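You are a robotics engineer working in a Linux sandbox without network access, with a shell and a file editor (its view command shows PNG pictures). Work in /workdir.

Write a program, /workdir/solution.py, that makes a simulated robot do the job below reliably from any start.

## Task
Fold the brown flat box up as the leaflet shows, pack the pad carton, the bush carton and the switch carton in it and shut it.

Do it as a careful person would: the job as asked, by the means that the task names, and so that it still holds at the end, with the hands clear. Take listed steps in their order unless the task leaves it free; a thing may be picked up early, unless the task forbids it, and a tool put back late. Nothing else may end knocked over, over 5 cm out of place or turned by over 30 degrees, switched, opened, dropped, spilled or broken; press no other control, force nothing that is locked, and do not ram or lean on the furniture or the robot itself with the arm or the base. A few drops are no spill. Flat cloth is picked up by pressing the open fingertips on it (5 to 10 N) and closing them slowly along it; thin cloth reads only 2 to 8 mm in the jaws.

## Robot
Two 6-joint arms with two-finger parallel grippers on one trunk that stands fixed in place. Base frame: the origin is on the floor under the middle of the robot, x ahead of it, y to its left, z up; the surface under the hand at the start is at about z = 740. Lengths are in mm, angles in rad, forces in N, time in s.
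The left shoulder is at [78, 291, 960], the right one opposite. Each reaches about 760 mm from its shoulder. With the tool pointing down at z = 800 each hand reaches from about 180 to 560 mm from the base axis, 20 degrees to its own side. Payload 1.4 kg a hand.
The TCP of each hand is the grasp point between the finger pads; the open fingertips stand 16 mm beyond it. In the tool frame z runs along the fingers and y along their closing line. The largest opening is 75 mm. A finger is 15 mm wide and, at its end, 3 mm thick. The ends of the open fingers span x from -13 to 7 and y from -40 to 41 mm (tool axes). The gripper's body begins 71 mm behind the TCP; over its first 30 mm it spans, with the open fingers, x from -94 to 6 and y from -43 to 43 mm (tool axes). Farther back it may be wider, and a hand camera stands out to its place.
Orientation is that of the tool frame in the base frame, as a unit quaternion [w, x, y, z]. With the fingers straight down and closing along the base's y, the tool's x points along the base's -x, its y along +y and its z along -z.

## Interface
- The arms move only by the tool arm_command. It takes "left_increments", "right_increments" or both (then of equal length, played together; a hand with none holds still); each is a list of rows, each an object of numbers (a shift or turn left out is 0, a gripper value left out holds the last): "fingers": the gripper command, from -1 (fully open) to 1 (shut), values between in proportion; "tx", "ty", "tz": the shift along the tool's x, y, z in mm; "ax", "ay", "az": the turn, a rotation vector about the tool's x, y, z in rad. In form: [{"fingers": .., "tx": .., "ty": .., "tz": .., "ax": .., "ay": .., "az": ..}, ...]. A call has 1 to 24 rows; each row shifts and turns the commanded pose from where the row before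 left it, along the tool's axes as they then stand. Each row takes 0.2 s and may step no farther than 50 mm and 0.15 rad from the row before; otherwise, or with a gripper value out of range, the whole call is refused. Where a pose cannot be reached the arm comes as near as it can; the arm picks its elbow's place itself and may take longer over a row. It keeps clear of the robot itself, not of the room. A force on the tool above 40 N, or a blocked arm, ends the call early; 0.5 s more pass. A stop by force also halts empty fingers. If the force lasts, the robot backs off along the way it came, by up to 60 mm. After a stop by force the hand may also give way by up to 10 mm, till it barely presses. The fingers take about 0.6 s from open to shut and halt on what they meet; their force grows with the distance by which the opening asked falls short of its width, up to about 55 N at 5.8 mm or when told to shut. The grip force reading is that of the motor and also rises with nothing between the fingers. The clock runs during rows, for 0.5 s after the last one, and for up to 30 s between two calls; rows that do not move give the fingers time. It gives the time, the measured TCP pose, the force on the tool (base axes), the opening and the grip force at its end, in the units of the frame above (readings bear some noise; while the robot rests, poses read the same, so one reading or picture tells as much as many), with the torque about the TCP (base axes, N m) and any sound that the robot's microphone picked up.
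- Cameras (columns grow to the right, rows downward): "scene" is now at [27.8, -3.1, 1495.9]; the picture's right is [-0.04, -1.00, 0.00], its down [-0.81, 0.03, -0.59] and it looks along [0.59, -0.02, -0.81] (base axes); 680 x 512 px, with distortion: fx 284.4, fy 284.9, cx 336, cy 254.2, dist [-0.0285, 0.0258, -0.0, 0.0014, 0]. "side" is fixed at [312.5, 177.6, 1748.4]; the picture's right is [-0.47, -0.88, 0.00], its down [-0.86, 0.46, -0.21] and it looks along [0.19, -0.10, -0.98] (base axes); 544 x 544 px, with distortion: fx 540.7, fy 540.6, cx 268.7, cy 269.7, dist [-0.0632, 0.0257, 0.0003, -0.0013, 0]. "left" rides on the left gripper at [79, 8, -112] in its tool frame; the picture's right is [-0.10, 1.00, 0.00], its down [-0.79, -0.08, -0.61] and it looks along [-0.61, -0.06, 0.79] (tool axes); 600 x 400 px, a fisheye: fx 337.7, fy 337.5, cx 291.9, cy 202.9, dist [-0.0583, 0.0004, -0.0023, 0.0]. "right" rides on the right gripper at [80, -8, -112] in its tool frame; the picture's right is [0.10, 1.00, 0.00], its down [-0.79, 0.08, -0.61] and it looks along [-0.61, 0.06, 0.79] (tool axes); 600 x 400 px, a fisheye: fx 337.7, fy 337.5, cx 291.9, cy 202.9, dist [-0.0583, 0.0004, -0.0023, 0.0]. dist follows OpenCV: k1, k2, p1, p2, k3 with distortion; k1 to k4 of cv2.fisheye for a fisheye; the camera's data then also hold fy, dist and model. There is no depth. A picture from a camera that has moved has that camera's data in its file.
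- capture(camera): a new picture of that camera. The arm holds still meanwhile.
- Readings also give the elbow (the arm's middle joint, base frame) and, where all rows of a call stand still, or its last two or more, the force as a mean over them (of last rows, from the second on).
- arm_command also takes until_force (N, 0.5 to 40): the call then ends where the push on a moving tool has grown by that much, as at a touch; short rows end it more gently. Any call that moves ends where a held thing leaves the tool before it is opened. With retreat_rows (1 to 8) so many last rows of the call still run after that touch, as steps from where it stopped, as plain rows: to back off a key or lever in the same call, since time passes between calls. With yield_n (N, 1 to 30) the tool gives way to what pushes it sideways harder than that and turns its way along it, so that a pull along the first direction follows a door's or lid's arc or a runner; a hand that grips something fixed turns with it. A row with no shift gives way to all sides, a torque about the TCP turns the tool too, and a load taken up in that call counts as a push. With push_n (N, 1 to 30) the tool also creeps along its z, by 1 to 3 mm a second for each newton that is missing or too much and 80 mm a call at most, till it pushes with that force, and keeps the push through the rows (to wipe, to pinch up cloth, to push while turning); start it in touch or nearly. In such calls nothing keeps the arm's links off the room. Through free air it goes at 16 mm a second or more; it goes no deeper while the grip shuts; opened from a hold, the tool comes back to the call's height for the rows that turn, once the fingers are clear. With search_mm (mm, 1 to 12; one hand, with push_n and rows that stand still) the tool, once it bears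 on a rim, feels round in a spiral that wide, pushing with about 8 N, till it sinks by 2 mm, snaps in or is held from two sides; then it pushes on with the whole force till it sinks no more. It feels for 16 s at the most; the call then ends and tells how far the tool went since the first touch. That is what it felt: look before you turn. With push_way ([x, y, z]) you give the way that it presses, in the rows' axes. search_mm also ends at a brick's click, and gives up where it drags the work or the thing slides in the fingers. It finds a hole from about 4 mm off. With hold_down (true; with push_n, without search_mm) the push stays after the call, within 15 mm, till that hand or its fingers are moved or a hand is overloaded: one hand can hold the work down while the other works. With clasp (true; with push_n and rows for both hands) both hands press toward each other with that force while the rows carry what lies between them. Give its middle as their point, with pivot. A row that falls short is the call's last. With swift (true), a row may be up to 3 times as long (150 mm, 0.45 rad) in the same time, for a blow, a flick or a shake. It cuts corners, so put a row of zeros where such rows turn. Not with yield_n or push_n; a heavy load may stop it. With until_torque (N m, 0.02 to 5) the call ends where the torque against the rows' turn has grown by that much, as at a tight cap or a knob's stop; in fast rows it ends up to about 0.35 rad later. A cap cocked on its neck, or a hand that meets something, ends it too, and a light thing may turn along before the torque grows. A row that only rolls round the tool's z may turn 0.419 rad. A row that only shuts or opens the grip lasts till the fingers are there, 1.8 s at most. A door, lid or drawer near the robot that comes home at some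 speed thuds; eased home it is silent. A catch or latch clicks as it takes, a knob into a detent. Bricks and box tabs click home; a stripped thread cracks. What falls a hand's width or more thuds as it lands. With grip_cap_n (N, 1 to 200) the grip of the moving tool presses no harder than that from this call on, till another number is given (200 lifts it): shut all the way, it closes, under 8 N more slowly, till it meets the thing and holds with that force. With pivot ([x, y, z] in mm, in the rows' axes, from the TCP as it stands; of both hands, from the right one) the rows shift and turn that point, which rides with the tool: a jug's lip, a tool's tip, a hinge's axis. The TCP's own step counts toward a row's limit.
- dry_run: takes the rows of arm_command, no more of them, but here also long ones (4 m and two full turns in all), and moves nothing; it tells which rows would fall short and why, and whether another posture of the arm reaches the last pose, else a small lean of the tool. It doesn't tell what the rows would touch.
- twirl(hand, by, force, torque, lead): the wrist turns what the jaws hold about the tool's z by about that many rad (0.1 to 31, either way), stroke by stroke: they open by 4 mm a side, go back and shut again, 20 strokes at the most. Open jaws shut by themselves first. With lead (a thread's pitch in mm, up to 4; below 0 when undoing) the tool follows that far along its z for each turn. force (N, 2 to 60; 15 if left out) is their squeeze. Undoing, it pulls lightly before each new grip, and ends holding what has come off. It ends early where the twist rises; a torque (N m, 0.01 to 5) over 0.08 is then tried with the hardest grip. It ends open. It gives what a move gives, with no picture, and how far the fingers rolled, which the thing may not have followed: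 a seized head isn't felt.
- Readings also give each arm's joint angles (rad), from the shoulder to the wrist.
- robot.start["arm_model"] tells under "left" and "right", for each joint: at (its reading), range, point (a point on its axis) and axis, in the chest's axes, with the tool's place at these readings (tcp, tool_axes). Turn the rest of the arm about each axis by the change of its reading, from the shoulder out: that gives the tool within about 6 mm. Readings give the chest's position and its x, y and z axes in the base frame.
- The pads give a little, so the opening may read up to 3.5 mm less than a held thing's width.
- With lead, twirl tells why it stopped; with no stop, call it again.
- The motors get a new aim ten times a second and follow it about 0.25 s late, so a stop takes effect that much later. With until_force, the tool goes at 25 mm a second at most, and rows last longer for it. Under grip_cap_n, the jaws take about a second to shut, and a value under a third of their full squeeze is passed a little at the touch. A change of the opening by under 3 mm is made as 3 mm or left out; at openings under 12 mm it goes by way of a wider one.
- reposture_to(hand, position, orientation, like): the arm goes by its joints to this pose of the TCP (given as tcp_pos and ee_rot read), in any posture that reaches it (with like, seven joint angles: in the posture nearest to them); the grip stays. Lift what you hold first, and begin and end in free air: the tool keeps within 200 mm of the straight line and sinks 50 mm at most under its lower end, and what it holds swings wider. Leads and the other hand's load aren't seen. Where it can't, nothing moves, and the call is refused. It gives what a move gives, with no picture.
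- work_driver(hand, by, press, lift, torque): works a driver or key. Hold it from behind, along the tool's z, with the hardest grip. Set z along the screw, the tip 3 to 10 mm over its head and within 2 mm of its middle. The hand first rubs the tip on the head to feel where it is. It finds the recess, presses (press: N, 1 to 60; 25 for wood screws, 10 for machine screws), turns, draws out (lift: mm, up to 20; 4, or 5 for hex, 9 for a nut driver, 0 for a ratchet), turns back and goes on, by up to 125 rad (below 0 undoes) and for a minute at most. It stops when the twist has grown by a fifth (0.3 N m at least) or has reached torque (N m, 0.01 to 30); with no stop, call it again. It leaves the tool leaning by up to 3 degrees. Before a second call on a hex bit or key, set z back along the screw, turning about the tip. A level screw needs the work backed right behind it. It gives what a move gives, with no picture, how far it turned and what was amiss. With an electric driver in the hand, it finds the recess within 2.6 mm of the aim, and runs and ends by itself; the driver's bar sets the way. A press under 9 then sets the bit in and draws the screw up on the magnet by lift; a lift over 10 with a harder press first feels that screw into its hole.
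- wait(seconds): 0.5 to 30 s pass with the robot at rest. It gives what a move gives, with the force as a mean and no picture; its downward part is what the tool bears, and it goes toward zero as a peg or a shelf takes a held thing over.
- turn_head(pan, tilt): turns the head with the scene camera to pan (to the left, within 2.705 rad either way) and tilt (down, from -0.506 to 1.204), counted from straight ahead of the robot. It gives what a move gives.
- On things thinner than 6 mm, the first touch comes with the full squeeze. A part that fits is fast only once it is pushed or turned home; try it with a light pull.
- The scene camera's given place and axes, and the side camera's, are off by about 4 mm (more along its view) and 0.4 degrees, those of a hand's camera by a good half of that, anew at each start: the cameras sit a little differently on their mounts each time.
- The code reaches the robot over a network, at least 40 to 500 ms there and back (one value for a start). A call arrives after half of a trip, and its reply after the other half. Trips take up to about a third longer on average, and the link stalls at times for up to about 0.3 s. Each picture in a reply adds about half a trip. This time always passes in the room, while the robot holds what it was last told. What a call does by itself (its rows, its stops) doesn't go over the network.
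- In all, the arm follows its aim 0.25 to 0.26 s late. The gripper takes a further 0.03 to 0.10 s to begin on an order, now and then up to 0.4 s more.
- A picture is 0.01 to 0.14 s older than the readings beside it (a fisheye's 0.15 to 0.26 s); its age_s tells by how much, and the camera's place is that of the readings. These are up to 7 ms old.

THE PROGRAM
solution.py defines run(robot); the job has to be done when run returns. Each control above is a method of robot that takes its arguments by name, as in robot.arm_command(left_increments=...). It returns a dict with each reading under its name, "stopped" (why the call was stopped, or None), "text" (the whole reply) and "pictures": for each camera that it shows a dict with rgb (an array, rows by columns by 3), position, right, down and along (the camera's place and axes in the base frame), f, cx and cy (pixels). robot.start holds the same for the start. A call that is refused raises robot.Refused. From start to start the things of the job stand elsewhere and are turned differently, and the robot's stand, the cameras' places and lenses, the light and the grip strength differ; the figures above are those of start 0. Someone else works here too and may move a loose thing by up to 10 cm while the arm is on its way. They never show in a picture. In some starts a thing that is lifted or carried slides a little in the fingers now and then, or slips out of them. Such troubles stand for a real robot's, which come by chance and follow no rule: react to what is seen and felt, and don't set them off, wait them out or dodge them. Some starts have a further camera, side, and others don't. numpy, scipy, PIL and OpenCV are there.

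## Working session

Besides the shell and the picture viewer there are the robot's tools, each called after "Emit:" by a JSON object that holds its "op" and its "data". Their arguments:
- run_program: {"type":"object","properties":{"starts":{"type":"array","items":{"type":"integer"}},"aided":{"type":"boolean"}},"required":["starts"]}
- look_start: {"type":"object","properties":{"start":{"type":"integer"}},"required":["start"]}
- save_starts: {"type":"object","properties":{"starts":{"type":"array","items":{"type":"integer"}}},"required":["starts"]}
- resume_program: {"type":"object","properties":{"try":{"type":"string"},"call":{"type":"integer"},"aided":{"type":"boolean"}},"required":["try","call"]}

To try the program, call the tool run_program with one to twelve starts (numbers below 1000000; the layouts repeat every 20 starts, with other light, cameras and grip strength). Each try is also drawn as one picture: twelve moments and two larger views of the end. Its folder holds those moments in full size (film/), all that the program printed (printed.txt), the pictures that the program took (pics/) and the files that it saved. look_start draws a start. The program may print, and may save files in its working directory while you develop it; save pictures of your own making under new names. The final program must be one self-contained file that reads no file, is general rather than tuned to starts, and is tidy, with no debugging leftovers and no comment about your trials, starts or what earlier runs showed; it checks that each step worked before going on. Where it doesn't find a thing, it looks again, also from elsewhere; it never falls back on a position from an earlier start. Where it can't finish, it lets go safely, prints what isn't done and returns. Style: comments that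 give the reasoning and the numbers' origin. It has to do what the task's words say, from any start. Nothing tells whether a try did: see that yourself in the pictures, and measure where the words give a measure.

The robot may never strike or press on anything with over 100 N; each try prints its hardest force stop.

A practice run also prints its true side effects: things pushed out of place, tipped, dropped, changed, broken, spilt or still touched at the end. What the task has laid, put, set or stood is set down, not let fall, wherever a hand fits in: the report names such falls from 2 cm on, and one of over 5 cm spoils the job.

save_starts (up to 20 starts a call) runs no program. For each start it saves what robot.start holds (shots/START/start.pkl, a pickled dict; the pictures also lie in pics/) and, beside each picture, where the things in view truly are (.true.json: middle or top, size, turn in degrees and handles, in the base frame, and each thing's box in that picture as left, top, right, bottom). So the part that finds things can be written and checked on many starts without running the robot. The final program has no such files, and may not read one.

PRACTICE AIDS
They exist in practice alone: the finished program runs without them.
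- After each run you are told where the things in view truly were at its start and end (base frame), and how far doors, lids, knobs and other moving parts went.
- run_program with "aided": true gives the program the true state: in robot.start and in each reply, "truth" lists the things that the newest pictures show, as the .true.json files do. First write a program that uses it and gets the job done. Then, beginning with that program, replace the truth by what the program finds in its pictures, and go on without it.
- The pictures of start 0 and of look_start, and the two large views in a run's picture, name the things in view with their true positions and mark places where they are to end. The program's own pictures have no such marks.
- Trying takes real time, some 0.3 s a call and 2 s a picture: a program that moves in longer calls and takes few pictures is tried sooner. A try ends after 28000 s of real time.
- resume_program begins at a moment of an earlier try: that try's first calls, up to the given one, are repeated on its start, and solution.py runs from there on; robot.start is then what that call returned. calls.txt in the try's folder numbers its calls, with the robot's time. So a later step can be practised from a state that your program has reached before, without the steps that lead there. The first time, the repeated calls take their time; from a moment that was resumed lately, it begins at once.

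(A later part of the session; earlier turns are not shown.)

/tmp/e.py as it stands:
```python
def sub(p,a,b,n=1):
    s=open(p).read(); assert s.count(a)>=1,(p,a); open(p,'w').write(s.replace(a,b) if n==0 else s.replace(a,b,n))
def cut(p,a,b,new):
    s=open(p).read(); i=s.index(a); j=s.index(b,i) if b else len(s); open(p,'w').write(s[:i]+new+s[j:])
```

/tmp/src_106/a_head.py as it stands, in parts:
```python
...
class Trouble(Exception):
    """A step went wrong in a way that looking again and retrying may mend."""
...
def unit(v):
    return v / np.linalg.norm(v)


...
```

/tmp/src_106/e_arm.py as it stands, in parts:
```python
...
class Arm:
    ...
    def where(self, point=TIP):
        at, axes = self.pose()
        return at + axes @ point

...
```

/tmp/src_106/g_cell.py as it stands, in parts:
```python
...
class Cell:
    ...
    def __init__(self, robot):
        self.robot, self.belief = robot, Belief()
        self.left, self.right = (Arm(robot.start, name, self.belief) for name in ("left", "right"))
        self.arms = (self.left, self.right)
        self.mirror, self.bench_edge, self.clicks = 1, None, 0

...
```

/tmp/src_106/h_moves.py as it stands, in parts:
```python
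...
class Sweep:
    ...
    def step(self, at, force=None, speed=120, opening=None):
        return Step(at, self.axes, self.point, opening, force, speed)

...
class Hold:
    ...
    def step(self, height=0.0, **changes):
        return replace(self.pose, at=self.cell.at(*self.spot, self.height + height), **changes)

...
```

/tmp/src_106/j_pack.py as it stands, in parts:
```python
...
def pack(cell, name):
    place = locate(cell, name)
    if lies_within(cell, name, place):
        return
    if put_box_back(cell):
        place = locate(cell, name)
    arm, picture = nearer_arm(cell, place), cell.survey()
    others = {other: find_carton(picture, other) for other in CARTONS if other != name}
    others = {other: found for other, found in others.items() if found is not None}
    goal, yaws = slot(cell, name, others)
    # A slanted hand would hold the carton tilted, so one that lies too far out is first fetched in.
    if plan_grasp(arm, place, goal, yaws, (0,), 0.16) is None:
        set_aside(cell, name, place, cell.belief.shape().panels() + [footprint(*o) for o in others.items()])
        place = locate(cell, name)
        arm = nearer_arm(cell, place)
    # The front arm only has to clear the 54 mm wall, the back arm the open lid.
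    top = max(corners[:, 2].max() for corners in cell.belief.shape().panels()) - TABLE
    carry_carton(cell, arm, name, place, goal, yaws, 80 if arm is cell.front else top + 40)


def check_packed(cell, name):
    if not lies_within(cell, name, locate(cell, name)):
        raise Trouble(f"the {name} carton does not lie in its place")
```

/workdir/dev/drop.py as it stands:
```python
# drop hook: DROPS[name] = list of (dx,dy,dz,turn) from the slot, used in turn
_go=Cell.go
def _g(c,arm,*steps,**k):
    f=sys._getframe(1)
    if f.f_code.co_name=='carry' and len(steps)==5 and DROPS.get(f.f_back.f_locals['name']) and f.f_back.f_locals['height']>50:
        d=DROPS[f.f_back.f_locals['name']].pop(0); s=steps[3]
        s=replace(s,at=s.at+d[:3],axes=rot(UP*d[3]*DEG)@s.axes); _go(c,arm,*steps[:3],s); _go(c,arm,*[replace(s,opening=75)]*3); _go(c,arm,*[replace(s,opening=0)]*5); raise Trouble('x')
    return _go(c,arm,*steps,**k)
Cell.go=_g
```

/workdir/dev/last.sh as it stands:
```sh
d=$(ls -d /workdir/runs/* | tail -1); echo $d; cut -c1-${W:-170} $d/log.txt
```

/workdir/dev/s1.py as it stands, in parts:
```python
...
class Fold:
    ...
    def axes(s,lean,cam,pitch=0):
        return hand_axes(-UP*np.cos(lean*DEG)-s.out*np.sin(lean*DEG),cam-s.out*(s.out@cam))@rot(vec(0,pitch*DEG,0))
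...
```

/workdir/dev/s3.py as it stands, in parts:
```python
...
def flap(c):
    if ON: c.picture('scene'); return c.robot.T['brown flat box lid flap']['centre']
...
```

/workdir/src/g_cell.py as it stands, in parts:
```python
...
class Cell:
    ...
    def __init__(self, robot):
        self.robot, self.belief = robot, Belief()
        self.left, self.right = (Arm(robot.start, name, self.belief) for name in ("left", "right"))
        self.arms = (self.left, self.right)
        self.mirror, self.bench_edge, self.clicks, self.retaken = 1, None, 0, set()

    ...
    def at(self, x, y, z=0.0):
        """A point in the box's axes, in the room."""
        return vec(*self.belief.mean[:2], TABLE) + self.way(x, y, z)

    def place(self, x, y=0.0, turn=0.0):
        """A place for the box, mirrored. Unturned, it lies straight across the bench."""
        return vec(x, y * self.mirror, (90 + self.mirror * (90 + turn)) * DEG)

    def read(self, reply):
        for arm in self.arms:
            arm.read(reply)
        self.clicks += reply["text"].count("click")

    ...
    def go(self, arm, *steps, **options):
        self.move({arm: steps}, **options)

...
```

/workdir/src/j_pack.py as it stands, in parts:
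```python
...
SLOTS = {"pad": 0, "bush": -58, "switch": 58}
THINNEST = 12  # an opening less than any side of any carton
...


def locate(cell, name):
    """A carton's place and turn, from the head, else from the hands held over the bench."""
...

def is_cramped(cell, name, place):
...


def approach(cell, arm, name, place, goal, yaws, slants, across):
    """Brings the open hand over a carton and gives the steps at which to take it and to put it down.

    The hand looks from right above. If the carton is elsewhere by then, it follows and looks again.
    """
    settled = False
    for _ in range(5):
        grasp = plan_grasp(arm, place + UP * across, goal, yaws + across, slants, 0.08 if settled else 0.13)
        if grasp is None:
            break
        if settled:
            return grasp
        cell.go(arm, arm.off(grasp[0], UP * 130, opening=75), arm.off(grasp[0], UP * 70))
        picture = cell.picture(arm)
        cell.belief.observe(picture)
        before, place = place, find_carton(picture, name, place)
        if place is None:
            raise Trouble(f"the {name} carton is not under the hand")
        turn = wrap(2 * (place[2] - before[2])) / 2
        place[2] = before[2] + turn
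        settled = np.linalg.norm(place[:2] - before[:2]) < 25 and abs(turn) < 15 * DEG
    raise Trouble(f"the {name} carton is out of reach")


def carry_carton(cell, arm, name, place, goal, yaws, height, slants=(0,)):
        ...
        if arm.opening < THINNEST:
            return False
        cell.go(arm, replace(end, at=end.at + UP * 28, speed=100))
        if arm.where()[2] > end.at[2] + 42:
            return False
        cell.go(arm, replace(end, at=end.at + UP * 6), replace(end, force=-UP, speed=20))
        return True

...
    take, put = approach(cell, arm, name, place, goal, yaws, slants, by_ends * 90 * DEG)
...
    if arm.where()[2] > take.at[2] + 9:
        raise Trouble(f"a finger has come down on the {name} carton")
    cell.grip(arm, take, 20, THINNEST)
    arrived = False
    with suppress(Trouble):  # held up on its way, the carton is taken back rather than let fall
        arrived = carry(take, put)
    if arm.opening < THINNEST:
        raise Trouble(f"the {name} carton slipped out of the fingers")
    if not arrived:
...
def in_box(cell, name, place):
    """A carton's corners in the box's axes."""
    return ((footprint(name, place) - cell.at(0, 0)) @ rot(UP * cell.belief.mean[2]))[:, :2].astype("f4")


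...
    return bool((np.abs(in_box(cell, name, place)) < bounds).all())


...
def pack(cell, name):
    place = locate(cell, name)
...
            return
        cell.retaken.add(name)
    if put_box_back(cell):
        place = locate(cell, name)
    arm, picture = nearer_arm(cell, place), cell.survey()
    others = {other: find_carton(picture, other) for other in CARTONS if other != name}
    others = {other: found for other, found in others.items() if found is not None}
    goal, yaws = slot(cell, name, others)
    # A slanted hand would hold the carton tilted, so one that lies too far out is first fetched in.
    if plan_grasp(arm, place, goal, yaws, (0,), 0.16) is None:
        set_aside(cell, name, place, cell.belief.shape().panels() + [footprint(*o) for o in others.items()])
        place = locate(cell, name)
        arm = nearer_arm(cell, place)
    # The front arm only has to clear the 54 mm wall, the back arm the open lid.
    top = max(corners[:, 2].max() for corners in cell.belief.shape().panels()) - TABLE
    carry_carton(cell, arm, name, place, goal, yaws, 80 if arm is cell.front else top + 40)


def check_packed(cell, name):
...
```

```bash
cd /workdir; W=170 sh dev/last.sh | sed '/^== 15/q' | grep -vE "^(locate|   fit|back_off|   find|approach)" | sed -E 's/ F\[[^]]*\]//g; s/ L[0-9]+//g' | head -70
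```

```text
/workdir/runs/109_start33
from 106_start33/ck12
== 12 pack the pad carton call 426 t 0 real 0
carry_carton:97 f e[1,1,-1] o75 #433 
carry_carton:100 f e[1,1,-1] o53 #434 
carry:80 f e[1,-1,-2] o53 #435  pad[364, 49, 831, -71, 0]
carry:80 f e[1,0,-1] o75 #436  pad[388, -22, 751, 104, 180]
carry:80 f e[1,1,-1] o0 #437 
PRINT pack the pad carton: the pad carton slipped out of the fingers
== 13 pack the bush carton call 446 t 897.6 real 49
carry_carton:97 b e[0,1,0] o62 #453 
carry_carton:100 b e[0,-1,0] o31 #454 
carry:80 b e[3,-1,0] o31 #455  bush[440, -14, 945, 90, 0]
   ! 456 heard: thud
carry:80 b e[2,-3,1] o75 #456  bush[440, -13, 753, 90, 0]
carry:80 b e[2,-2,1] o0 #457 
PRINT pack the bush carton: the bush carton slipped out of the fingers
PRINT pack the bush carton: the bush carton does not lie in its place
carry_carton:97 b e[-1,-3,20] o75 #472 box [362, -6, 745] 180.0 t2 s-=89
PRINT pack the bush carton: a finger has come down on the bush carton
PRINT pack the bush carton: the bush carton does not lie in its place
carry_carton:97 b e[-2,-4,17] o75 #487 box [364, -6, 752] 180.0 t6  pad[392, -22, 759, 105, 174] bush[443, -13, 755, 90, 6]
PRINT pack the bush carton: a finger has come down on the bush carton
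PRINT pack the bush carton: the bush carton does not lie in its place
carry_carton:97 b e[1,-5,19] o75 #503 box [374, -4, 742] 180.0 t0 
PRINT pack the bush carton: a finger has come down on the bush carton
PRINT pack the bush carton: the bush carton does not lie in its place
carry_carton:97 b e[0,-5,19] o75 #519 box [375, -4, 748] 180.0 t4  pad[401, -21, 757, 104, 176] bush[455, -11, 754, 91, 4]
PRINT pack the bush carton: a finger has come down on the bush carton
PRINT pack the bush carton: the bush carton does not lie in its place
carry_carton:97 b e[-1,-3,18] o75 #535 box [376, -5, 749] -180.0 t5  pad[402, -21, 757, 105, 175] bush[456, -11, 755, 91, 5]
PRINT pack the bush carton: a finger has come down on the bush carton
PRINT pack the bush carton: the bush carton does not lie in its place
FAILED pack the bush carton
END #547 box [383, -6, 741] -179.0 t0 front=90 top=85 inner=94 back=19 lid=25 flap=68 w+=92 w-=92 e++=90 e-+=90  pad[406, -23, 751, 103, 180] bush[462, -11, 753, 92, 0] s
```

```bash
cd /workdir; cat > /tmp/p1.py <<'EOF'
exec(open('/tmp/e.py').read())
p='src/j_pack.py'
sub('src/g_cell.py','self.mirror, self.bench_edge, self.clicks = 1, None, 0','self.mirror, self.bench_edge, self.clicks, self.retaken = 1, None, 0, set()')
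sub(p,'''THINNEST = 12  # an opening less than any side of any carton
''','''THINNEST = 12  # an opening less than any side of any carton
# Half the box's inside: with the 5 mm that the head may be off, and clear of the wings and the flap.
WALLS, CLEAR = (105, 73), (94, 63)
''')
cut(p,'def is_cramped','def approach','''def is_cramped(cell, name, place):
    """Whether a long face of a carton in the box is too near a wall for an opened finger."""
    across = rot(UP * (place[2] - cell.belief.mean[2]))[:2, 1] * (CARTONS[name][1] / 2 + 10)
    return (np.abs(in_box(cell, name, place).mean(0)) + np.abs(across) > CLEAR).any()


''')
cut(p,'    length, width, _ = CARTONS[name]\n    by_ends','    if arm.where()[2] > take','''    (length, width, _), inside = CARTONS[name], lies_within(cell, name, place, (115, 85))
    by_ends = inside and length < 66 and is_cramped(cell, name, place)
    take, put = approach(cell, arm, name, place, goal, yaws, slants, by_ends * 90 * DEG)
    if inside:  # the fingers widen upward, so they take hold off the middle, away from the wall
        along = unit(take.axes[:, 0] * (1, 1, 0))
        shift = np.clip((cell.at(0, 0) - take.at) @ along, -13, 13) * along @ take.axes
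        take, put = (replace(step, at=step.at + step.axes @ shift) for step in (take, put))
    opening = min(75, (length if by_ends else width) + (16 if inside else 30))
    cell.go(arm, *[arm.off(take, UP * 65, opening=opening)] * 3, arm.off(take, UP * 28, speed=150), take)
''')
cut(p,'def lies_within','    return bool','''def lies_within(cell, name, place, bounds):
''')
sub(p,'''    if lies_within(cell, name, place):
        return
    if put_box_back''','''    if lies_within(cell, name, place, WALLS):
        # It has slipped in. Only if it is in the way of a wing or the flap is it taken once more.
        if lies_within(cell, name, place, CLEAR) or name in cell.retaken:
            return
        cell.retaken.add(name)
    if put_box_back''')
sub(p,'''    if not lies_within(cell, name, locate(cell, name)):
        raise Trouble(f"the {name} carton does not lie in its place")''','''    if not lies_within(cell, name, locate(cell, name), WALLS):
        raise Trouble(f"the {name} carton does not lie in the box")''')
EOF
python3 /tmp/p1.py; cat solution.py
```

```text
FROM='106_start33/ck12'; STOP=15
exec(open('/workdir/dev/H.py').read())
DROPS={'pad':[(0,60,0,20)],'bush':[(22,0,0,0)],'switch':[(30,-130,0,-20)]}
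exec(open('/workdir/dev/drop.py').read())
```

Emit:
{"op": "resume_program", "data": {"try": "106_start33", "call": 426, "aided": true}}

```text
start 33: the program ran to its end; ended at 1174 s after 213 calls; force stops 0; side effects: kit pad was dropped, not set down; pad carton was let fall 5 cm into its place; picture: runs/110_start33/film.png
truly, at the start (base frame, mm): brown flat box middle [374.0, 34.0, 741.0], turned 172.0 degrees; pad carton middle [377.0, 341.0, 748.0], turned -11.0 degrees; brown flat box inside top [374.0, 32.0, 743.0], turned 172.0 degrees; bush carton middle [601.0, -307.0, 750.0], turned 54.0 degrees; switch carton middle [410.0, -372.0, 751.0], turned -56.0 degrees; brown flat box lid middle [348.0, -153.0, 741.0], turned to -0.0 degrees (shut 90.0, open 0.0); brown flat box right lid wing middle [232.0, -140.0, 741.0], turned to 0.0 degrees (shut 90.0, open 0.0); brown flat box right front ear middle [262.0, 148.0, 741.0], turned to -0.0 degrees (shut 90.0, open 0.0); brown flat box front wall middle [388.0, 130.0, 741.0], turned to -0.0 degrees (shut 90.0, open 0.0); brown flat box wall top middle [392.0, 159.0, 741.0], turned to -0.0 degrees (shut 90.0, open 0.0); brown flat box right side middle [248.0, 52.0, 741.0], turned to 0.0 degrees (shut 90.0, open 0.0); brown flat box back wall middle [360.0, -62.0, 741.0], turned to -0.0 degrees (shut 90.0, open 0.0); brown flat box lid flap middle [335.0, -240.0, 741.0], turned to 0.0 degrees (shut 90.0, open 0.0); brown flat box right back ear middle [235.0, -44.0, 741.0], turned to 0.0 degrees (shut 90.0, open 0.0); brown flat box inner wall middle [396.0, 187.0, 741.0], turned to -0.0 degrees (shut 90.0, open 0.0); brown flat box left lid wing middle [462.0, -173.0,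 741.0], turned to 0.0 degrees (shut 90.0, open 0.0)
truly, at the end (base frame, mm): brown flat box middle [361.0, -6.0, 741.0], turned 179.0 degrees; pad carton middle [377.0, 39.0, 780.0], turned -84.0 degrees; brown flat box inside top [361.0, -7.0, 743.0], turned 179.0 degrees; bush carton middle [601.0, -307.0, 750.0], turned 54.0 degrees; switch carton middle [407.0, -393.0, 751.0], turned -57.0 degrees; brown flat box lid flap middle [359.0, -212.0, 871.0], turned to 67.7 degrees (shut 90.0, open 0.0); brown flat box right lid wing middle [263.0, -161.0, 821.0], turned to 92.1 degrees (shut 90.0, open 0.0); brown flat box lid middle [359.0, -173.0, 805.0], turned to 24.9 degrees (shut 90.0, open 0.0); brown flat box left lid wing middle [456.0, -163.0, 821.0], turned to 92.3 degrees (shut 90.0, open 0.0); brown flat box back wall middle [360.0, -102.0, 750.0], turned to 19.4 degrees (shut 90.0, open 0.0); brown flat box wall top middle [362.0, 63.0, 793.0], turned to 84.9 degrees (shut 90.0, open 0.0); brown flat box right back ear middle [288.0, -73.0, 766.0], turned to 89.5 degrees (shut 90.0, open 0.0); brown flat box front wall middle [362.0, 66.0, 767.0], turned to 89.5 degrees (shut 90.0, open 0.0); brown flat box inner wall middle [362.0, 59.0, 768.0], turned to 94.3 degrees (shut 90.0, open 0.0); brown flat box left back ear middle [433.0, -75.0, 766.0], turned to 89.5 degrees (shut 90.0, open 0.0)
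truly, parts that move: brown flat box lid turns from 90 (shut) to 0 (open) degrees: -0 at the start, -0 to 25 on the way, 24.9 at the end; brown flat box right lid wing turns from 90 (shut) to 0 (open) degrees: 0 at the start, 0 to 92.1 on the way, 92.1 at the end; brown flat box right front ear turns from 90 (shut) to 0 (open) degrees: -0 at the start, -0 to 89.6 on the way, 89.6 at the end; brown flat box front wall turns from 90 (shut) to 0 (open) degrees: -0 at the start, -0 to 89.5 on the way, 89.5 at the end; brown flat box wall top turns from 90 (shut) to 0 (open) degrees: -0 at the start, -0 to 84.9 on the way, 84.9 at the end; brown flat box right side turns from 90 (shut) to 0 (open) degrees: 0 at the start, 0 to 91.1 on the way, 91.1 at the end; brown flat box back wall turns from 90 (shut) to 0 (open) degrees: -0 at the start, -0 to 19.4 on the way, 19.4 at the end; brown flat box lid flap turns from 90 (shut) to 0 (open) degrees: 0 at the start, 0 to 67.7 on the way, 67.7 at the end
pack the pad carton: the pad carton slipped out of the fingers
pack the pad carton: the pad carton is not in view
pack the pad carton: the pad carton is not under the hand
pack the pad carton: the pad carton is not in view
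pack the pad carton: the pad carton is not in view
pack the pad carton: the pad carton does not lie in the box
pack the pad carton: the pad carton is not under the hand
pack the pad carton: the pad carton is not in view
pack the pad carton: the pad carton is not in view
pack the pad carton: the pad carton does not lie in the box
pack the pad carton: the pad carton is not in view
pack the pad carton: the pad carton is not in view
```

```bash
cd /workdir; W=170 sh dev/last.sh | sed '/^== 15/q' | grep -vE "^(locate|   fit|back_off|   find|approach)" | sed -E 's/ F\[[^]]*\]//g; s/ L[0-9]+//g' | head -60
```

```text
/workdir/runs/110_start33
from 106_start33/ck12
== 12 pack the pad carton call 426 t 0 real 0
carry_carton:100 f e[2,1,0] o75 #433 
carry_carton:103 f e[2,2,0] o53 #434 
carry:81 f e[0,0,-2] o53 #435  pad[364, 48, 830, -71, 0]
carry:81 f e[1,1,-1] o75 #436  pad[377, 39, 780, -84, 62]
carry:81 f e[0,1,-2] o0 #437 
PRINT pack the pad carton: the pad carton slipped out of the fingers
PRINT pack the pad carton: the pad carton is not in view
PRINT pack the pad carton: the pad carton is not under the hand
PRINT pack the pad carton: the pad carton is not in view
PRINT pack the pad carton: the pad carton is not in view
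PRINT pack the pad carton: the pad carton does not lie in the box
PRINT pack the pad carton: the pad carton is not under the hand
PRINT pack the pad carton: the pad carton is not in view
PRINT pack the pad carton: the pad carton is not in view
PRINT pack the pad carton: the pad carton does not lie in the box
PRINT pack the pad carton: the pad carton is not in view
PRINT pack the pad carton: the pad carton is not in view
FAILED pack the pad carton
END #639 box [361, -6, 741] 179.0 t0 front=90 top=85 inner=94 back=19 lid=25 flap=68 w+=92 w-=92 e++=90 e+-=90 e-+=90  pad[377, 39, 780, -84, 62] bush[601, -307, 750, 54,
```

```bash
cd /workdir; ls; wc -l src/*; cat build.sh; cat dev/use.sh; head -c 1500 solution.py
```

```text
build.sh
dev
log.txt
pics
runs
shots
solution.py
src
start0
tab.py
tab2.py
    57 src/a_head.py
    91 src/b_camera.py
   214 src/c_box.py
   117 src/d_belief.py
   218 src/e_arm.py
   123 src/f_find.py
   215 src/g_cell.py
   299 src/h_moves.py
   409 src/i_fold.py
   221 src/j_pack.py
   142 src/k_shut.py
    77 src/z_main.py
  2183 total
cat /workdir/src/*.py > /workdir/solution.py
# usage: use.sh [run-number step [stop]] : sets solution.py to the harness, resuming at that step
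cd /workdir
if [ -n "$1" ] && [ "$1" != "-" ]; then d=$(basename runs/$1*); echo "FROM='$d/ck$2'; STOP=${3:-None}" > solution.py; echo $d; grep "^== $2 " runs/$d/log.txt; else echo "STOP=${2:-None}" > solution.py; fi
echo "exec(open('/workdir/dev/H.py').read())" >> solution.py
FROM='106_start33/ck12'; STOP=15
exec(open('/workdir/dev/H.py').read())
DROPS={'pad':[(0,60,0,20)],'bush':[(22,0,0,0)],'switch':[(30,-130,0,-20)]}
exec(open('/workdir/dev/drop.py').read())
```

```bash
cd /workdir; cat src/j_pack.py src/z_main.py
```

```text
# ---------------------------------------------------------------- the cartons

# The cartons' places along the box. Between them and to the walls is room for an opened finger.
SLOTS = {"pad": 0, "bush": -58, "switch": 58}
THINNEST = 12  # an opening less than any side of any carton
# Half the box's inside: with the 5 mm that the head may be off, and clear of the wings and the flap.
WALLS, CLEAR = (105, 73), (94, 63)


def locate(cell, name):
    """A carton's place and turn, from the head, else from the hands held over the bench."""
    for at in (PARKED, WIDE):
        cell.park(at=at)
        place = find_carton(cell.survey(), name)
        if place is not None:
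            return place
    for arm, y in itertools.product(cell.arms, (450, 250)):
        cell.go(arm, arm.above(vec(380, y * arm.side, 960), opening=75))
        picture = cell.picture(arm)
        cell.belief.observe(picture)
        cell.park(arm)
        place = find_carton(picture, name)
        if place is not None:
            return place
    raise Trouble(f"the {name} carton is not in view")


def plan_grasp(arm, place, goal, yaws, slants, margin):
    """The least tilted hand that reaches a carton both at its place and, at one of the yaws, at goal.

    Gives the steps for both. Beyond the pitches here the hand's body or camera meets the bench.
    """
    at, tilts = vec(*place[:2], TABLE + 4), itertools.product((0, -10, 10, -20, 20, -30, -40), slants)
    for pitch, slant in sorted(tilts, key=lambda tilt: abs(tilt[0]) + 2 * abs(tilt[1])):
        for sign in (1, -1):
            along = rot(UP * place[2]) @ AHEAD * sign
            axes = rot(along * slant * DEG) @ hand_axes(-UP, along, pitch)
            if arm.margin(at, axes) > margin:
                for yaw in yaws:
                    turned = rot(UP * (yaw - place[2])) @ axes
                    if arm.margin(goal, turned) > margin:
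                        return Step(at, axes, speed=60), Step(goal + UP * 4.5, turned, speed=60)
    return None


def is_cramped(cell, name, place):
    """Whether a long face of a carton in the box is too near a wall for an opened finger."""
    across = rot(UP * (place[2] - cell.belief.mean[2]))[:2, 1] * (CARTONS[name][1] / 2 + 10)
    return (np.abs(in_box(cell, name, place).mean(0)) + np.abs(across) > CLEAR).any()


def approach(cell, arm, name, place, goal, yaws, slants, across):
    """Brings the open hand over a carton and gives the steps at which to take it and to put it down.

    The hand looks from right above. If the carton is elsewhere by then, it follows and looks again.
    """
    settled = False
    for _ in range(5):
        grasp = plan_grasp(arm, place + UP * across, goal, yaws + across, slants, 0.08 if settled else 0.13)
        if grasp is None:
            break
        if settled:
            return grasp
        cell.go(arm, arm.off(grasp[0], UP * 130, opening=75), arm.off(grasp[0], UP * 70))
        picture = cell.picture(arm)
        cell.belief.observe(picture)
        before, place = place, find_carton(picture, name, place)
        if place is None:
            raise Trouble(f"the {name} carton is not under the hand")
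        turn = wrap(2 * (place[2] - before[2])) / 2
        place[2] = before[2] + turn
        settled = np.linalg.norm(place[:2] - before[:2]) < 25 and abs(turn) < 15 * DEG
    raise Trouble(f"the {name} carton is out of reach")


def carry_carton(cell, arm, name, place, goal, yaws, height, slants=(0,)):
    """Takes a carton by its long faces and sets it down at goal, lifted by height on the way."""
    def carry(start, end):
        """Gives whether the carton has come down all the way, or at least onto another one."""
        low, lifted = min(height, 65), start.at[2] - take.at[2]
        cell.go(arm, *[arm.off(start, UP * max(rise - lifted, 0), speed=speed)
                       for rise, speed in ((15, 60), (low, 150), (height, 150))],
                arm.off(end, UP * height, speed=180), arm.off(end, UP * low, speed=150))
        if arm.opening < THINNEST:
            return False
        cell.go(arm, replace(end, at=end.at + UP * 28, speed=100))
        if arm.where()[2] > end.at[2] + 42:
            return False
        cell.go(arm, replace(end, at=end.at + UP * 6), replace(end, force=-UP, speed=20))
        return True

    (length, width, _), inside = CARTONS[name], lies_within(cell, name, place, (115, 85))
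    by_ends = inside and length < 66 and is_cramped(cell, name, place)
    take, put = approach(cell, arm, name, place, goal, yaws, slants, by_ends * 90 * DEG)
    if inside:  # the fingers widen upward, so they take hold off the middle, away from the wall
        along = unit(take.axes[:, 0] * (1, 1, 0))
        shift = np.clip((cell.at(0, 0) - take.at) @ along, -13, 13) * along @ take.axes
        take, put = (replace(step, at=step.at + step.axes @ shift) for step in (take, put))
    opening = min(75, (length if by_ends else width) + (16 if inside else 30))
    cell.go(arm, *[arm.off(take, UP * 65, opening=opening)] * 3, arm.off(take, UP * 28, speed=150), take)
    if arm.where()[2] > take.at[2] + 9:
        raise Trouble(f"a finger has come down on the {name} carton")
    cell.grip(arm, take, 20, THINNEST)
    arrived = False
    with suppress(Trouble):  # held up on its way, the carton is taken back rather than let fall
        arrived = carry(take, put)
    if arm.opening < THINNEST:
        raise Trouble(f"the {name} carton slipped out of the fingers")
    if not arrived:
        carry(Step(arm.where(), arm.pose()[1]), take)
    end = put if arrived else take
    cell.go(arm, *[replace(end, opening=arm.opening + 12)] * 3, arm.off(end, UP * 65, speed=80),
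            arm.off(end, UP * max(height, 150)))
    if not arrived:
        raise Trouble(f"something is in the way of the {name} carton")


def nearer_arm(cell, place):
    return cell.left if place[1] > 0 else cell.right


def set_aside(cell, name, place, taken):
    """Moves a carton to the nearest free bench that an upright hand reaches well."""
    arm = nearer_arm(cell, place)
    cell.park(at=WIDE)
    view = View(cell.survey(), TABLE)
    way = np.linalg.norm(view.places - place[:2], axis=-1)
    bench = cv2.morphologyEx((view.bench | view.card | (way < 60)).astype("u1"), cv2.MORPH_CLOSE, np.ones((3, 3)))
    clear = cv2.distanceTransform(bench, cv2.DIST_L2, 5) * view.step
    apart = cv2.distanceTransform(1 - view.mask(taken), cv2.DIST_L2, 5) * view.step
    reach = np.linalg.norm(view.places - arm.foot[:2], axis=-1)
    # Room is worth far more than a short way. With 60 mm of bench and 80 to other things it is enough.
    room = np.minimum(np.minimum(clear - 60, apart - 80), 0)
    merit = np.where((reach > 250) & (reach < 450), 20 * room - way, -np.inf)
    goal = vec(*view.places[np.unravel_index(merit.argmax(), merit.shape)], TABLE)
    yaws = place[2] + vec(0, 30, -30, 60, -60) * DEG
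    carry_carton(cell, arm, name, place, goal, yaws, 35, (0, 8, -8, 16, -16, 24, -24))
    cell.park(arm)
    return goal


def outline_at(place):
    return [vec(*place[:2], TABLE) + np.c_[outline, np.zeros(len(outline))] @ rot(UP * place[2]).T
            for _, outline in OUTLINES]


def clear_bench(cell):
    """Sets those cartons aside that lie within 65 mm of the blank's ways."""
    stops = [cell.belief.mean[:3], *work_places(cell).values()]
    ways = [np.vstack(outline_at(a) + outline_at(b)) for a, b in zip(stops, stops[1:])]
    hulls = [cv2.convexHull(way[:, :2].astype("f4")) for way in ways]
    cell.park(at=WIDE)
    picture = cell.survey()
    places = {name: find_carton(picture, name) for name in CARTONS}
    places = {name: locate(cell, name) if place is None else place for name, place in places.items()}
    for name, place in places.items():
        if max(cv2.pointPolygonTest(hull, place[:2].tolist(), True) for hull in hulls) > -65:
            others = [footprint(other, places[other]) for other in places if other != name]
            places[name] = set_aside(cell, name, place, ways + others)


def footprint(name, place):
    corners = np.array([(x, y, 0) for x in (-0.5, 0.5) for y in (-0.5, 0.5)]) * CARTONS[name]
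    return corners @ rot(UP * place[2]).T + (*place[:2], TABLE)


def in_box(cell, name, place):
    """A carton's corners in the box's axes."""
    return ((footprint(name, place) - cell.at(0, 0)) @ rot(UP * cell.belief.mean[2]))[:, :2].astype("f4")


def lies_within(cell, name, place, bounds):
    return bool((np.abs(in_box(cell, name, place)) < bounds).all())


def slot(cell, name, others):
    """The free place in the box nearest to the carton's own, and the yaws at which it lies there.

    Its own is free unless another carton has slipped into it. If none is, it goes on top.
    """
    own, (length, width, _) = vec(SLOTS[name] * cell.mirror, 3), CARTONS[name]

    def is_free(x, y, turn):
        room = cv2.boxPoints(((x, y), (length + 8, width + 18), turn))  # with the opened fingers
        return (np.abs(room) < (95, 58)).all() and not any(
            cv2.intersectConvexConvex(room, in_box(cell, *other))[0] > 0 for other in others.items())

    spots = itertools.product(own[0] + np.arange(-140, 141, 4.0), own[1] + np.arange(-32, 33, 4.0), (90, 0))
    spots = sorted(spots, key=lambda spot: np.linalg.norm(spot[:2] - own) + 90 - spot[2])
    x, y, turn = next((spot for spot in spots if is_free(*spot)), spots[0])
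    return cell.at(x, y, CARD), cell.belief.mean[2] + vec(turn, turn - 180) * DEG


def pack(cell, name):
    place = locate(cell, name)
    if lies_within(cell, name, place, WALLS):
        # It has slipped in. Only if it is in the way of a wing or the flap is it taken once more.
        if lies_within(cell, name, place, CLEAR) or name in cell.retaken:
            return
        cell.retaken.add(name)
    if put_box_back(cell):
        place = locate(cell, name)
    arm, picture = nearer_arm(cell, place), cell.survey()
    others = {other: find_carton(picture, other) for other in CARTONS if other != name}
    others = {other: found for other, found in others.items() if found is not None}
    goal, yaws = slot(cell, name, others)
    # A slanted hand would hold the carton tilted, so one that lies too far out is first fetched in.
    if plan_grasp(arm, place, goal, yaws, (0,), 0.16) is None:
        set_aside(cell, name, place, cell.belief.shape().panels() + [footprint(*o) for o in others.items()])
        place = locate(cell, name)
        arm = nearer_arm(cell, place)
    # The front arm only has to clear the 54 mm wall, the back arm the open lid.
    top = max(corners[:, 2].max() for corners in cell.belief.shape().panels()) - TABLE
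    carry_carton(cell, arm, name, place, goal, yaws, 80 if arm is cell.front else top + 40)


def check_packed(cell, name):
    if not lies_within(cell, name, locate(cell, name), WALLS):
        raise Trouble(f"the {name} carton does not lie in the box")


# ---------------------------------------------------------------- the job

# Places of the left hand, with tilt and roll, that all show the blank and spread over the joints'
# working ranges, so that the arm's errors can be told apart.
SIGHTS = [(260, 130, 880, 0, 0), (330, 170, 830, 15, 80), (400, 40, 820, 20, -30), (300, -60, 830, 20, -90),
          (430, 110, 800, 0, 90), (300, 60, 790, 10, 30), (380, 200, 800, -10, 0)]


def find_blank(cell):
    cell.read(cell.robot.turn_head(pan=0, tilt=0.95))
    cell.restart(cell.arms)
    cell.park(at=WIDE, opening=75)
    cell.bench_edge = find_bench_edge(cell.survey())
    cell.mirror = 1 if np.cos(cell.belief.mean[2]) < 0 else -1


def calibrate(cell, arm):
    belief, fits = cell.belief, 0
    before = belief.mean.copy(), belief.cov.copy()
    for x, y, z, tilt, roll in SIGHTS:
        at = vec(x, y * arm.side + cell.belief.mean[1] / 2, z)
        cell.go(arm, arm.above(at, tilt, roll, 75))
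        fits += cell.sees_box(arm)
    cell.park(arm)
    # Had the blank been moved meanwhile, that would pass for an error of the arm.
    if fits < 4 or not cell.sees_box():
        belief.mean, belief.cov = before
        raise Trouble(f"the {arm.name} hand does not see the blank where the head does")


def job(cell):
    """The steps in the leaflet's order: what, how it is done, and how it is checked."""
    yield "find the blank", lambda: find_blank(cell), cell.survey
    for arm in cell.arms:
        yield f"calibrate the {arm.name} arm", lambda: calibrate(cell, arm), cell.survey
    yield "make room", lambda: clear_bench(cell), cell.survey
    for which, sx in (("far", -cell.mirror), ("near", cell.mirror)):
        yield (f"fold up the {which} side", lambda: fold_side(cell, which),
               lambda: check_creases(cell, [("side", sx)], [("side", sx)], [("ear", sx, 1)], [("ear", sx, -1)]))
    for which, sy in (("front", -1), ("back", 1)):
        yield (f"fold in the {which} ears", lambda: fold_ears(cell, sy),
               lambda: check_creases(cell, [("ear", 1, sy), ("ear", -1, sy)]))
    yield "roll the front wall over", lambda: fold_front(cell), lambda: check_front(cell)
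    yield "fold up the back", lambda: raise_back(cell), lambda: check_back(cell)
    yield "fold in the wings", lambda: fold_wings(cell), lambda: check_creases(cell, [("wing", 1), ("wing", -1)])
    yield "fold in the flap", lambda: fold_flap(cell), lambda: check_creases(cell, ["flap"])
    for name in CARTONS:
        yield f"pack the {name} carton", lambda: pack(cell, name), lambda: check_packed(cell, name)
    yield "shut the lid", lambda: shut_lid(cell), lambda: check_shut(cell)


def attempt(cell, what, work, check):
    """Tries a step up to six times. Each try leaves out what the last check found done."""
    faults = (Trouble, cell.robot.Refused, ValueError, cv2.error)  # a useless picture can upset a fit
    for _ in range(6):
        done = True
        for part in (work, check):
            try:
                part()
            except faults as trouble:
                print(f"{what}: {trouble}")
                done = False
                with suppress(*faults):
                    cell.back_off()
        if done:
            return True
    return False


def run(robot):
    cell = Cell(robot)
    steps = job(cell)
    for what, work, check in steps:
        if not attempt(cell, what, work, check):
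            print("Not done:", ", ".join([what] + [step[0] for step in steps]))
            return
    print("The box is folded, packed and shut.")
```

```bash
cd /workdir; sh build.sh; python -c "import ast,sys; ast.parse(open('solution.py').read())"; python -m pyflakes solution.py 2>&1 | head; awk 'length>110' solution.py | wc -l; awk 'length>120' solution.py | wc -l; grep -n "open(\|print(\|truth\|pickle\|import " solution.py; cp -r src /tmp/src_111
```

```text
python3.13: No module named pyflakes
19
0
2:import itertools
3:import re
4:from contextlib import suppress
5:from dataclasses import dataclass, replace
7:import cv2
8:import numpy as np
9:from scipy.ndimage import binary_fill_holes, map_coordinates
10:from scipy.spatial.transform import Rotation
1901:            others = [footprint(other, places[other]) for other in places if other != name]
1905:def footprint(name, place):
1912:    return ((footprint(name, place) - cell.at(0, 0)) @ rot(UP * cell.belief.mean[2]))[:, :2].astype("f4")
1952:        set_aside(cell, name, place, cell.belief.shape().panels() + [footprint(*o) for o in others.items()])
2167:                print(f"{what}: {trouble}")
2181:            print("Not done:", ", ".join([what] + [step[0] for step in steps]))
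2183:    print("The box is folded, packed and shut.")
```

Emit:
{"op": "run_program", "data": {"starts": [1000,1001,1002,1003,1004,1005,1006,1007,1008,1009]}}

```text
start 1000: the program ran to its end; ended at 1145 s after 611 calls; force stops 1, the hardest at 40 N; side effects: none; picture: runs/111_start1000/film.png
truly, at the start (base frame, mm): brown flat box middle [474.0, 96.0, 741.0], turned 164.0 degrees; pad carton middle [552.0, 339.0, 748.0], turned -108.0 degrees; brown flat box inside top [473.0, 95.0, 743.0], turned 164.0 degrees; bush carton middle [488.0, -307.0, 750.0], turned 61.0 degrees; switch carton middle [596.0, -232.0, 751.0], turned -68.0 degrees; brown flat box right lid wing middle [309.0, -57.0, 741.0], turned to 0.0 degrees (shut 90.0, open 0.0); brown flat box right back ear middle [325.0, 38.0, 741.0], turned to 0.0 degrees (shut 90.0, open 0.0); brown flat box lid flap middle [398.0, -170.0, 741.0], turned to 0.0 degrees (shut 90.0, open 0.0); brown flat box lid middle [422.0, -86.0, 741.0], turned to -0.0 degrees (shut 90.0, open 0.0); brown flat box back wall middle [447.0, 3.0, 741.0], turned to -0.0 degrees (shut 90.0, open 0.0); brown flat box right side middle [351.0, 131.0, 741.0], turned to 0.0 degrees (shut 90.0, open 0.0); brown flat box right front ear middle [378.0, 225.0, 741.0], turned to -0.0 degrees (shut 90.0, open 0.0); brown flat box left lid wing middle [533.0, -121.0, 741.0], turned to 0.0 degrees (shut 90.0, open 0.0); brown flat box left back ear middle [569.0, -32.0, 741.0], turned to 0.0 degrees (shut 90.0, open 0.0); brown flat box inner wall middle [516.0, 245.0, 741.0], turned to -0.0 degrees (shut 90.0, open 0.0); brown flat box wall top middle [508.0, 218.0, 741.0], turned to -0.0 degrees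 (shut 90.0, open 0.0)
truly, at the end (base frame, mm): brown flat box middle [395.0, 1.0, 741.0], turned -180.0 degrees; pad carton middle [392.0, -1.0, 751.0], turned -90.0 degrees; brown flat box inside top [395.0, 0.0, 743.0], turned -180.0 degrees; bush carton middle [451.0, -3.0, 753.0], turned -89.0 degrees; switch carton middle [335.0, 0.0, 754.0], turned 91.0 degrees; brown flat box wall top middle [395.0, 70.0, 793.0], turned to 79.9 degrees (shut 90.0, open 0.0); brown flat box right front ear middle [323.0, 69.0, 767.0], turned to 89.6 degrees (shut 90.0, open 0.0); brown flat box right back ear middle [323.0, -67.0, 767.0], turned to 90.1 degrees (shut 90.0, open 0.0); brown flat box front wall middle [395.0, 73.0, 767.0], turned to 89.5 degrees (shut 90.0, open 0.0); brown flat box back wall middle [396.0, -71.0, 767.0], turned to 87.6 degrees (shut 90.0, open 0.0); brown flat box inner wall middle [395.0, 66.0, 769.0], turned to 99.2 degrees (shut 90.0, open 0.0); brown flat box lid flap middle [395.0, 62.0, 770.0], turned to 86.6 degrees (shut 90.0, open 0.0); brown flat box left front ear middle [467.0, 70.0, 767.0], turned to 89.6 degrees (shut 90.0, open 0.0); brown flat box left back ear middle [469.0, -66.0, 767.0], turned to 90.1 degrees (shut 90.0, open 0.0)
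truly, parts that move: brown flat box right lid wing turns from 90 (shut) to 0 (open) degrees: 0 at the start, 0 to 157.9 on the way, 93.5 at the end; brown flat box right back ear turns from 90 (shut) to 0 (open) degrees: 0 at the start, -44.4 to 157 on the way, 90.1 at the end; brown flat box lid flap turns from 90 (shut) to 0 (open) degrees: 0 at the start, -19.9 to 123.2 on the way, 86.6 at the end; brown flat box lid turns from 90 (shut) to 0 (open) degrees: -0 at the start, -1.7 to 93.1 on the way, 93.1 at the end; brown flat box back wall turns from 90 (shut) to 0 (open) degrees: -0 at the start, -2 to 90.5 on the way, 87.6 at the end; brown flat box right side turns from 90 (shut) to 0 (open) degrees: 0 at the start, 0 to 150.8 on the way, 90 at the end; brown flat box right front ear turns from 90 (shut) to 0 (open) degrees: -0 at the start, -44.4 to 166.4 on the way, 89.6 at the end; brown flat box left lid wing turns from 90 (shut) to 0 (open) degrees: 0 at the start, -2.1 to 158.5 on the way, 91.9 at the end
roll the front wall over: stopped in row 2 (right hand): the force on the tool passed its limit at 40 N (the readings are from after the stop); the commanded pose is now the measured one
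roll the front wall over: the tabs have not clicked home
The box is folded, packed and shut.

start 1001: the program ran to its end; ended at 1184 s after 563 calls; force stops 0; side effects: none; picture: runs/111_start1001/film.png
truly, at the start (base frame, mm): brown flat box middle [453.0, 179.0, 741.0], turned 145.0 degrees; pad carton middle [451.0, 482.0, 748.0], turned 143.0 degrees; brown flat box inside top [452.0, 178.0, 743.0], turned 145.0 degrees; bush carton middle [496.0, -338.0, 750.0], turned -166.0 degrees; switch carton middle [561.0, -79.0, 751.0], turned -78.0 degrees; brown flat box right back ear middle [294.0, 172.0, 741.0], turned to 0.0 degrees (shut 90.0, open 0.0); brown flat box right lid wing middle [248.0, 87.0, 741.0], turned to 0.0 degrees (shut 90.0, open 0.0); brown flat box right side middle [349.0, 252.0, 741.0], turned to 0.0 degrees (shut 90.0, open 0.0); brown flat box back wall middle [398.0, 99.0, 741.0], turned to -0.0 degrees (shut 90.0, open 0.0); brown flat box lid middle [346.0, 23.0, 741.0], turned to 0.0 degrees (shut 90.0, open 0.0); brown flat box right front ear middle [405.0, 332.0, 741.0], turned to -0.0 degrees (shut 90.0, open 0.0); brown flat box lid flap middle [296.0, -48.0, 741.0], turned to 0.0 degrees (shut 90.0, open 0.0); brown flat box front wall middle [509.0, 259.0, 741.0], turned to -0.0 degrees (shut 90.0, open 0.0); brown flat box wall top middle [525.0, 283.0, 741.0], turned to -0.0 degrees (shut 90.0, open 0.0); brown flat box left back ear middle [503.0, 27.0, 741.0], turned to 0.0 degrees (shut 90.0, open 0.0); brown flat box left lid wing middle [439.0, -45.0, 741.0], turned to 0.0 degrees (shut 90.0, open 0.0)
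truly, at the end (base frame, mm): brown flat box middle [370.0, -1.0, 741.0], turned -180.0 degrees; pad carton middle [368.0, -4.0, 751.0], turned 90.0 degrees; brown flat box inside top [370.0, -2.0, 743.0], turned -180.0 degrees; bush carton middle [427.0, -2.0, 753.0], turned -89.0 degrees; switch carton middle [317.0, -2.0, 754.0], turned 92.0 degrees; brown flat box right back ear middle [297.0, -69.0, 767.0], turned to 90.7 degrees (shut 90.0, open 0.0); brown flat box wall top middle [369.0, 68.0, 793.0], turned to 82.5 degrees (shut 90.0, open 0.0); brown flat box back wall middle [370.0, -73.0, 767.0], turned to 87.7 degrees (shut 90.0, open 0.0); brown flat box right front ear middle [297.0, 67.0, 767.0], turned to 89.6 degrees (shut 90.0, open 0.0); brown flat box front wall middle [369.0, 71.0, 767.0], turned to 89.5 degrees (shut 90.0, open 0.0); brown flat box inner wall middle [369.0, 64.0, 768.0], turned to 96.7 degrees (shut 90.0, open 0.0); brown flat box lid flap middle [369.0, 60.0, 769.0], turned to 86.4 degrees (shut 90.0, open 0.0); brown flat box left back ear middle [443.0, -68.0, 766.0], turned to 90.9 degrees (shut 90.0, open 0.0); brown flat box left front ear middle [441.0, 68.0, 766.0], turned to 89.6 degrees (shut 90.0, open 0.0)
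truly, parts that move: brown flat box right back ear turns from 90 (shut) to 0 (open) degrees: 0 at the start, -28.8 to 164.1 on the way, 90.7 at the end; brown flat box right lid wing turns from 90 (shut) to 0 (open) degrees: 0 at the start, 0 to 156.9 on the way, 93.4 at the end; brown flat box right side turns from 90 (shut) to 0 (open) degrees: 0 at the start, 0 to 147 on the way, 89.6 at the end; brown flat box back wall turns from 90 (shut) to 0 (open) degrees: -0 at the start, -9.9 to 90.5 on the way, 87.7 at the end; brown flat box lid turns from 90 (shut) to 0 (open) degrees: 0 at the start, -1.5 to 93.3 on the way, 93.3 at the end; brown flat box right front ear turns from 90 (shut) to 0 (open) degrees: -0 at the start, -28.9 to 166.1 on the way, 89.6 at the end; brown flat box lid flap turns from 90 (shut) to 0 (open) degrees: 0 at the start, -20 to 124 on the way, 86.4 at the end; brown flat box front wall turns from 90 (shut) to 0 (open) degrees: -0 at the start, -5.9 to 90.7 on the way, 89.5 at the end
pack the switch carton: the switch carton slipped out of the fingers
The box is folded, packed and shut.

start 1002: the program ran to its end; ended at 1040 s after 539 calls; force stops 0; side effects: none; picture: runs/111_start1002/film.png
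truly, at the start (base frame, mm): brown flat box middle [313.0, 218.0, 741.0], turned 166.0 degrees; pad carton middle [426.0, 457.0, 748.0], turned -38.0 degrees; brown flat box inside top [313.0, 217.0, 743.0], turned 166.0 degrees; bush carton middle [225.0, -283.0, 750.0], turned -134.0 degrees; switch carton middle [516.0, 20.0, 751.0], turned 22.0 degrees; brown flat box lid flap middle [248.0, -51.0, 741.0], turned to 0.0 degrees (shut 90.0, open 0.0); brown flat box lid middle [269.0, 34.0, 741.0], turned to 0.0 degrees (shut 90.0, open 0.0); brown flat box left lid wing middle [381.0, 4.0, 741.0], turned to 0.0 degrees (shut 90.0, open 0.0); brown flat box front wall middle [336.0, 313.0, 741.0], turned to -0.0 degrees (shut 90.0, open 0.0); brown flat box right lid wing middle [155.0, 59.0, 741.0], turned to 0.0 degrees (shut 90.0, open 0.0); brown flat box wall top middle [343.0, 341.0, 741.0], turned to -0.0 degrees (shut 90.0, open 0.0); brown flat box back wall middle [290.0, 124.0, 741.0], turned to -0.0 degrees (shut 90.0, open 0.0); brown flat box right side middle [190.0, 248.0, 741.0], turned to 0.0 degrees (shut 90.0, open 0.0); brown flat box right front ear middle [213.0, 343.0, 741.0], turned to -0.0 degrees (shut 90.0, open 0.0); brown flat box inner wall middle [350.0, 369.0, 741.0], turned to -0.0 degrees (shut 90.0, open 0.0); brown flat box left back ear middle [414.0, 94.0, 741.0], turned to 0.0 degrees (shut 90.0, open 0.0)
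truly, at the end (base frame, mm): brown flat box middle [367.0, 1.0, 741.0], turned -179.0 degrees; pad carton middle [366.0, -4.0, 751.0], turned -91.0 degrees; brown flat box inside top [367.0, -1.0, 743.0], turned -179.0 degrees; bush carton middle [427.0, -1.0, 753.0], turned 91.0 degrees; switch carton middle [307.0, -1.0, 754.0], turned -89.0 degrees; brown flat box wall top middle [366.0, 69.0, 793.0], turned to 83.5 degrees (shut 90.0, open 0.0); brown flat box right back ear middle [295.0, -68.0, 767.0], turned to 90.0 degrees (shut 90.0, open 0.0); brown flat box right front ear middle [294.0, 69.0, 767.0], turned to 89.6 degrees (shut 90.0, open 0.0); brown flat box front wall middle [366.0, 73.0, 767.0], turned to 89.5 degrees (shut 90.0, open 0.0); brown flat box back wall middle [368.0, -72.0, 767.0], turned to 87.6 degrees (shut 90.0, open 0.0); brown flat box inner wall middle [366.0, 66.0, 768.0], turned to 95.7 degrees (shut 90.0, open 0.0); brown flat box lid flap middle [366.0, 61.0, 769.0], turned to 86.5 degrees (shut 90.0, open 0.0); brown flat box left front ear middle [438.0, 70.0, 766.0], turned to 89.6 degrees (shut 90.0, open 0.0); brown flat box left back ear middle [440.0, -66.0, 766.0], turned to 90.0 degrees (shut 90.0, open 0.0)
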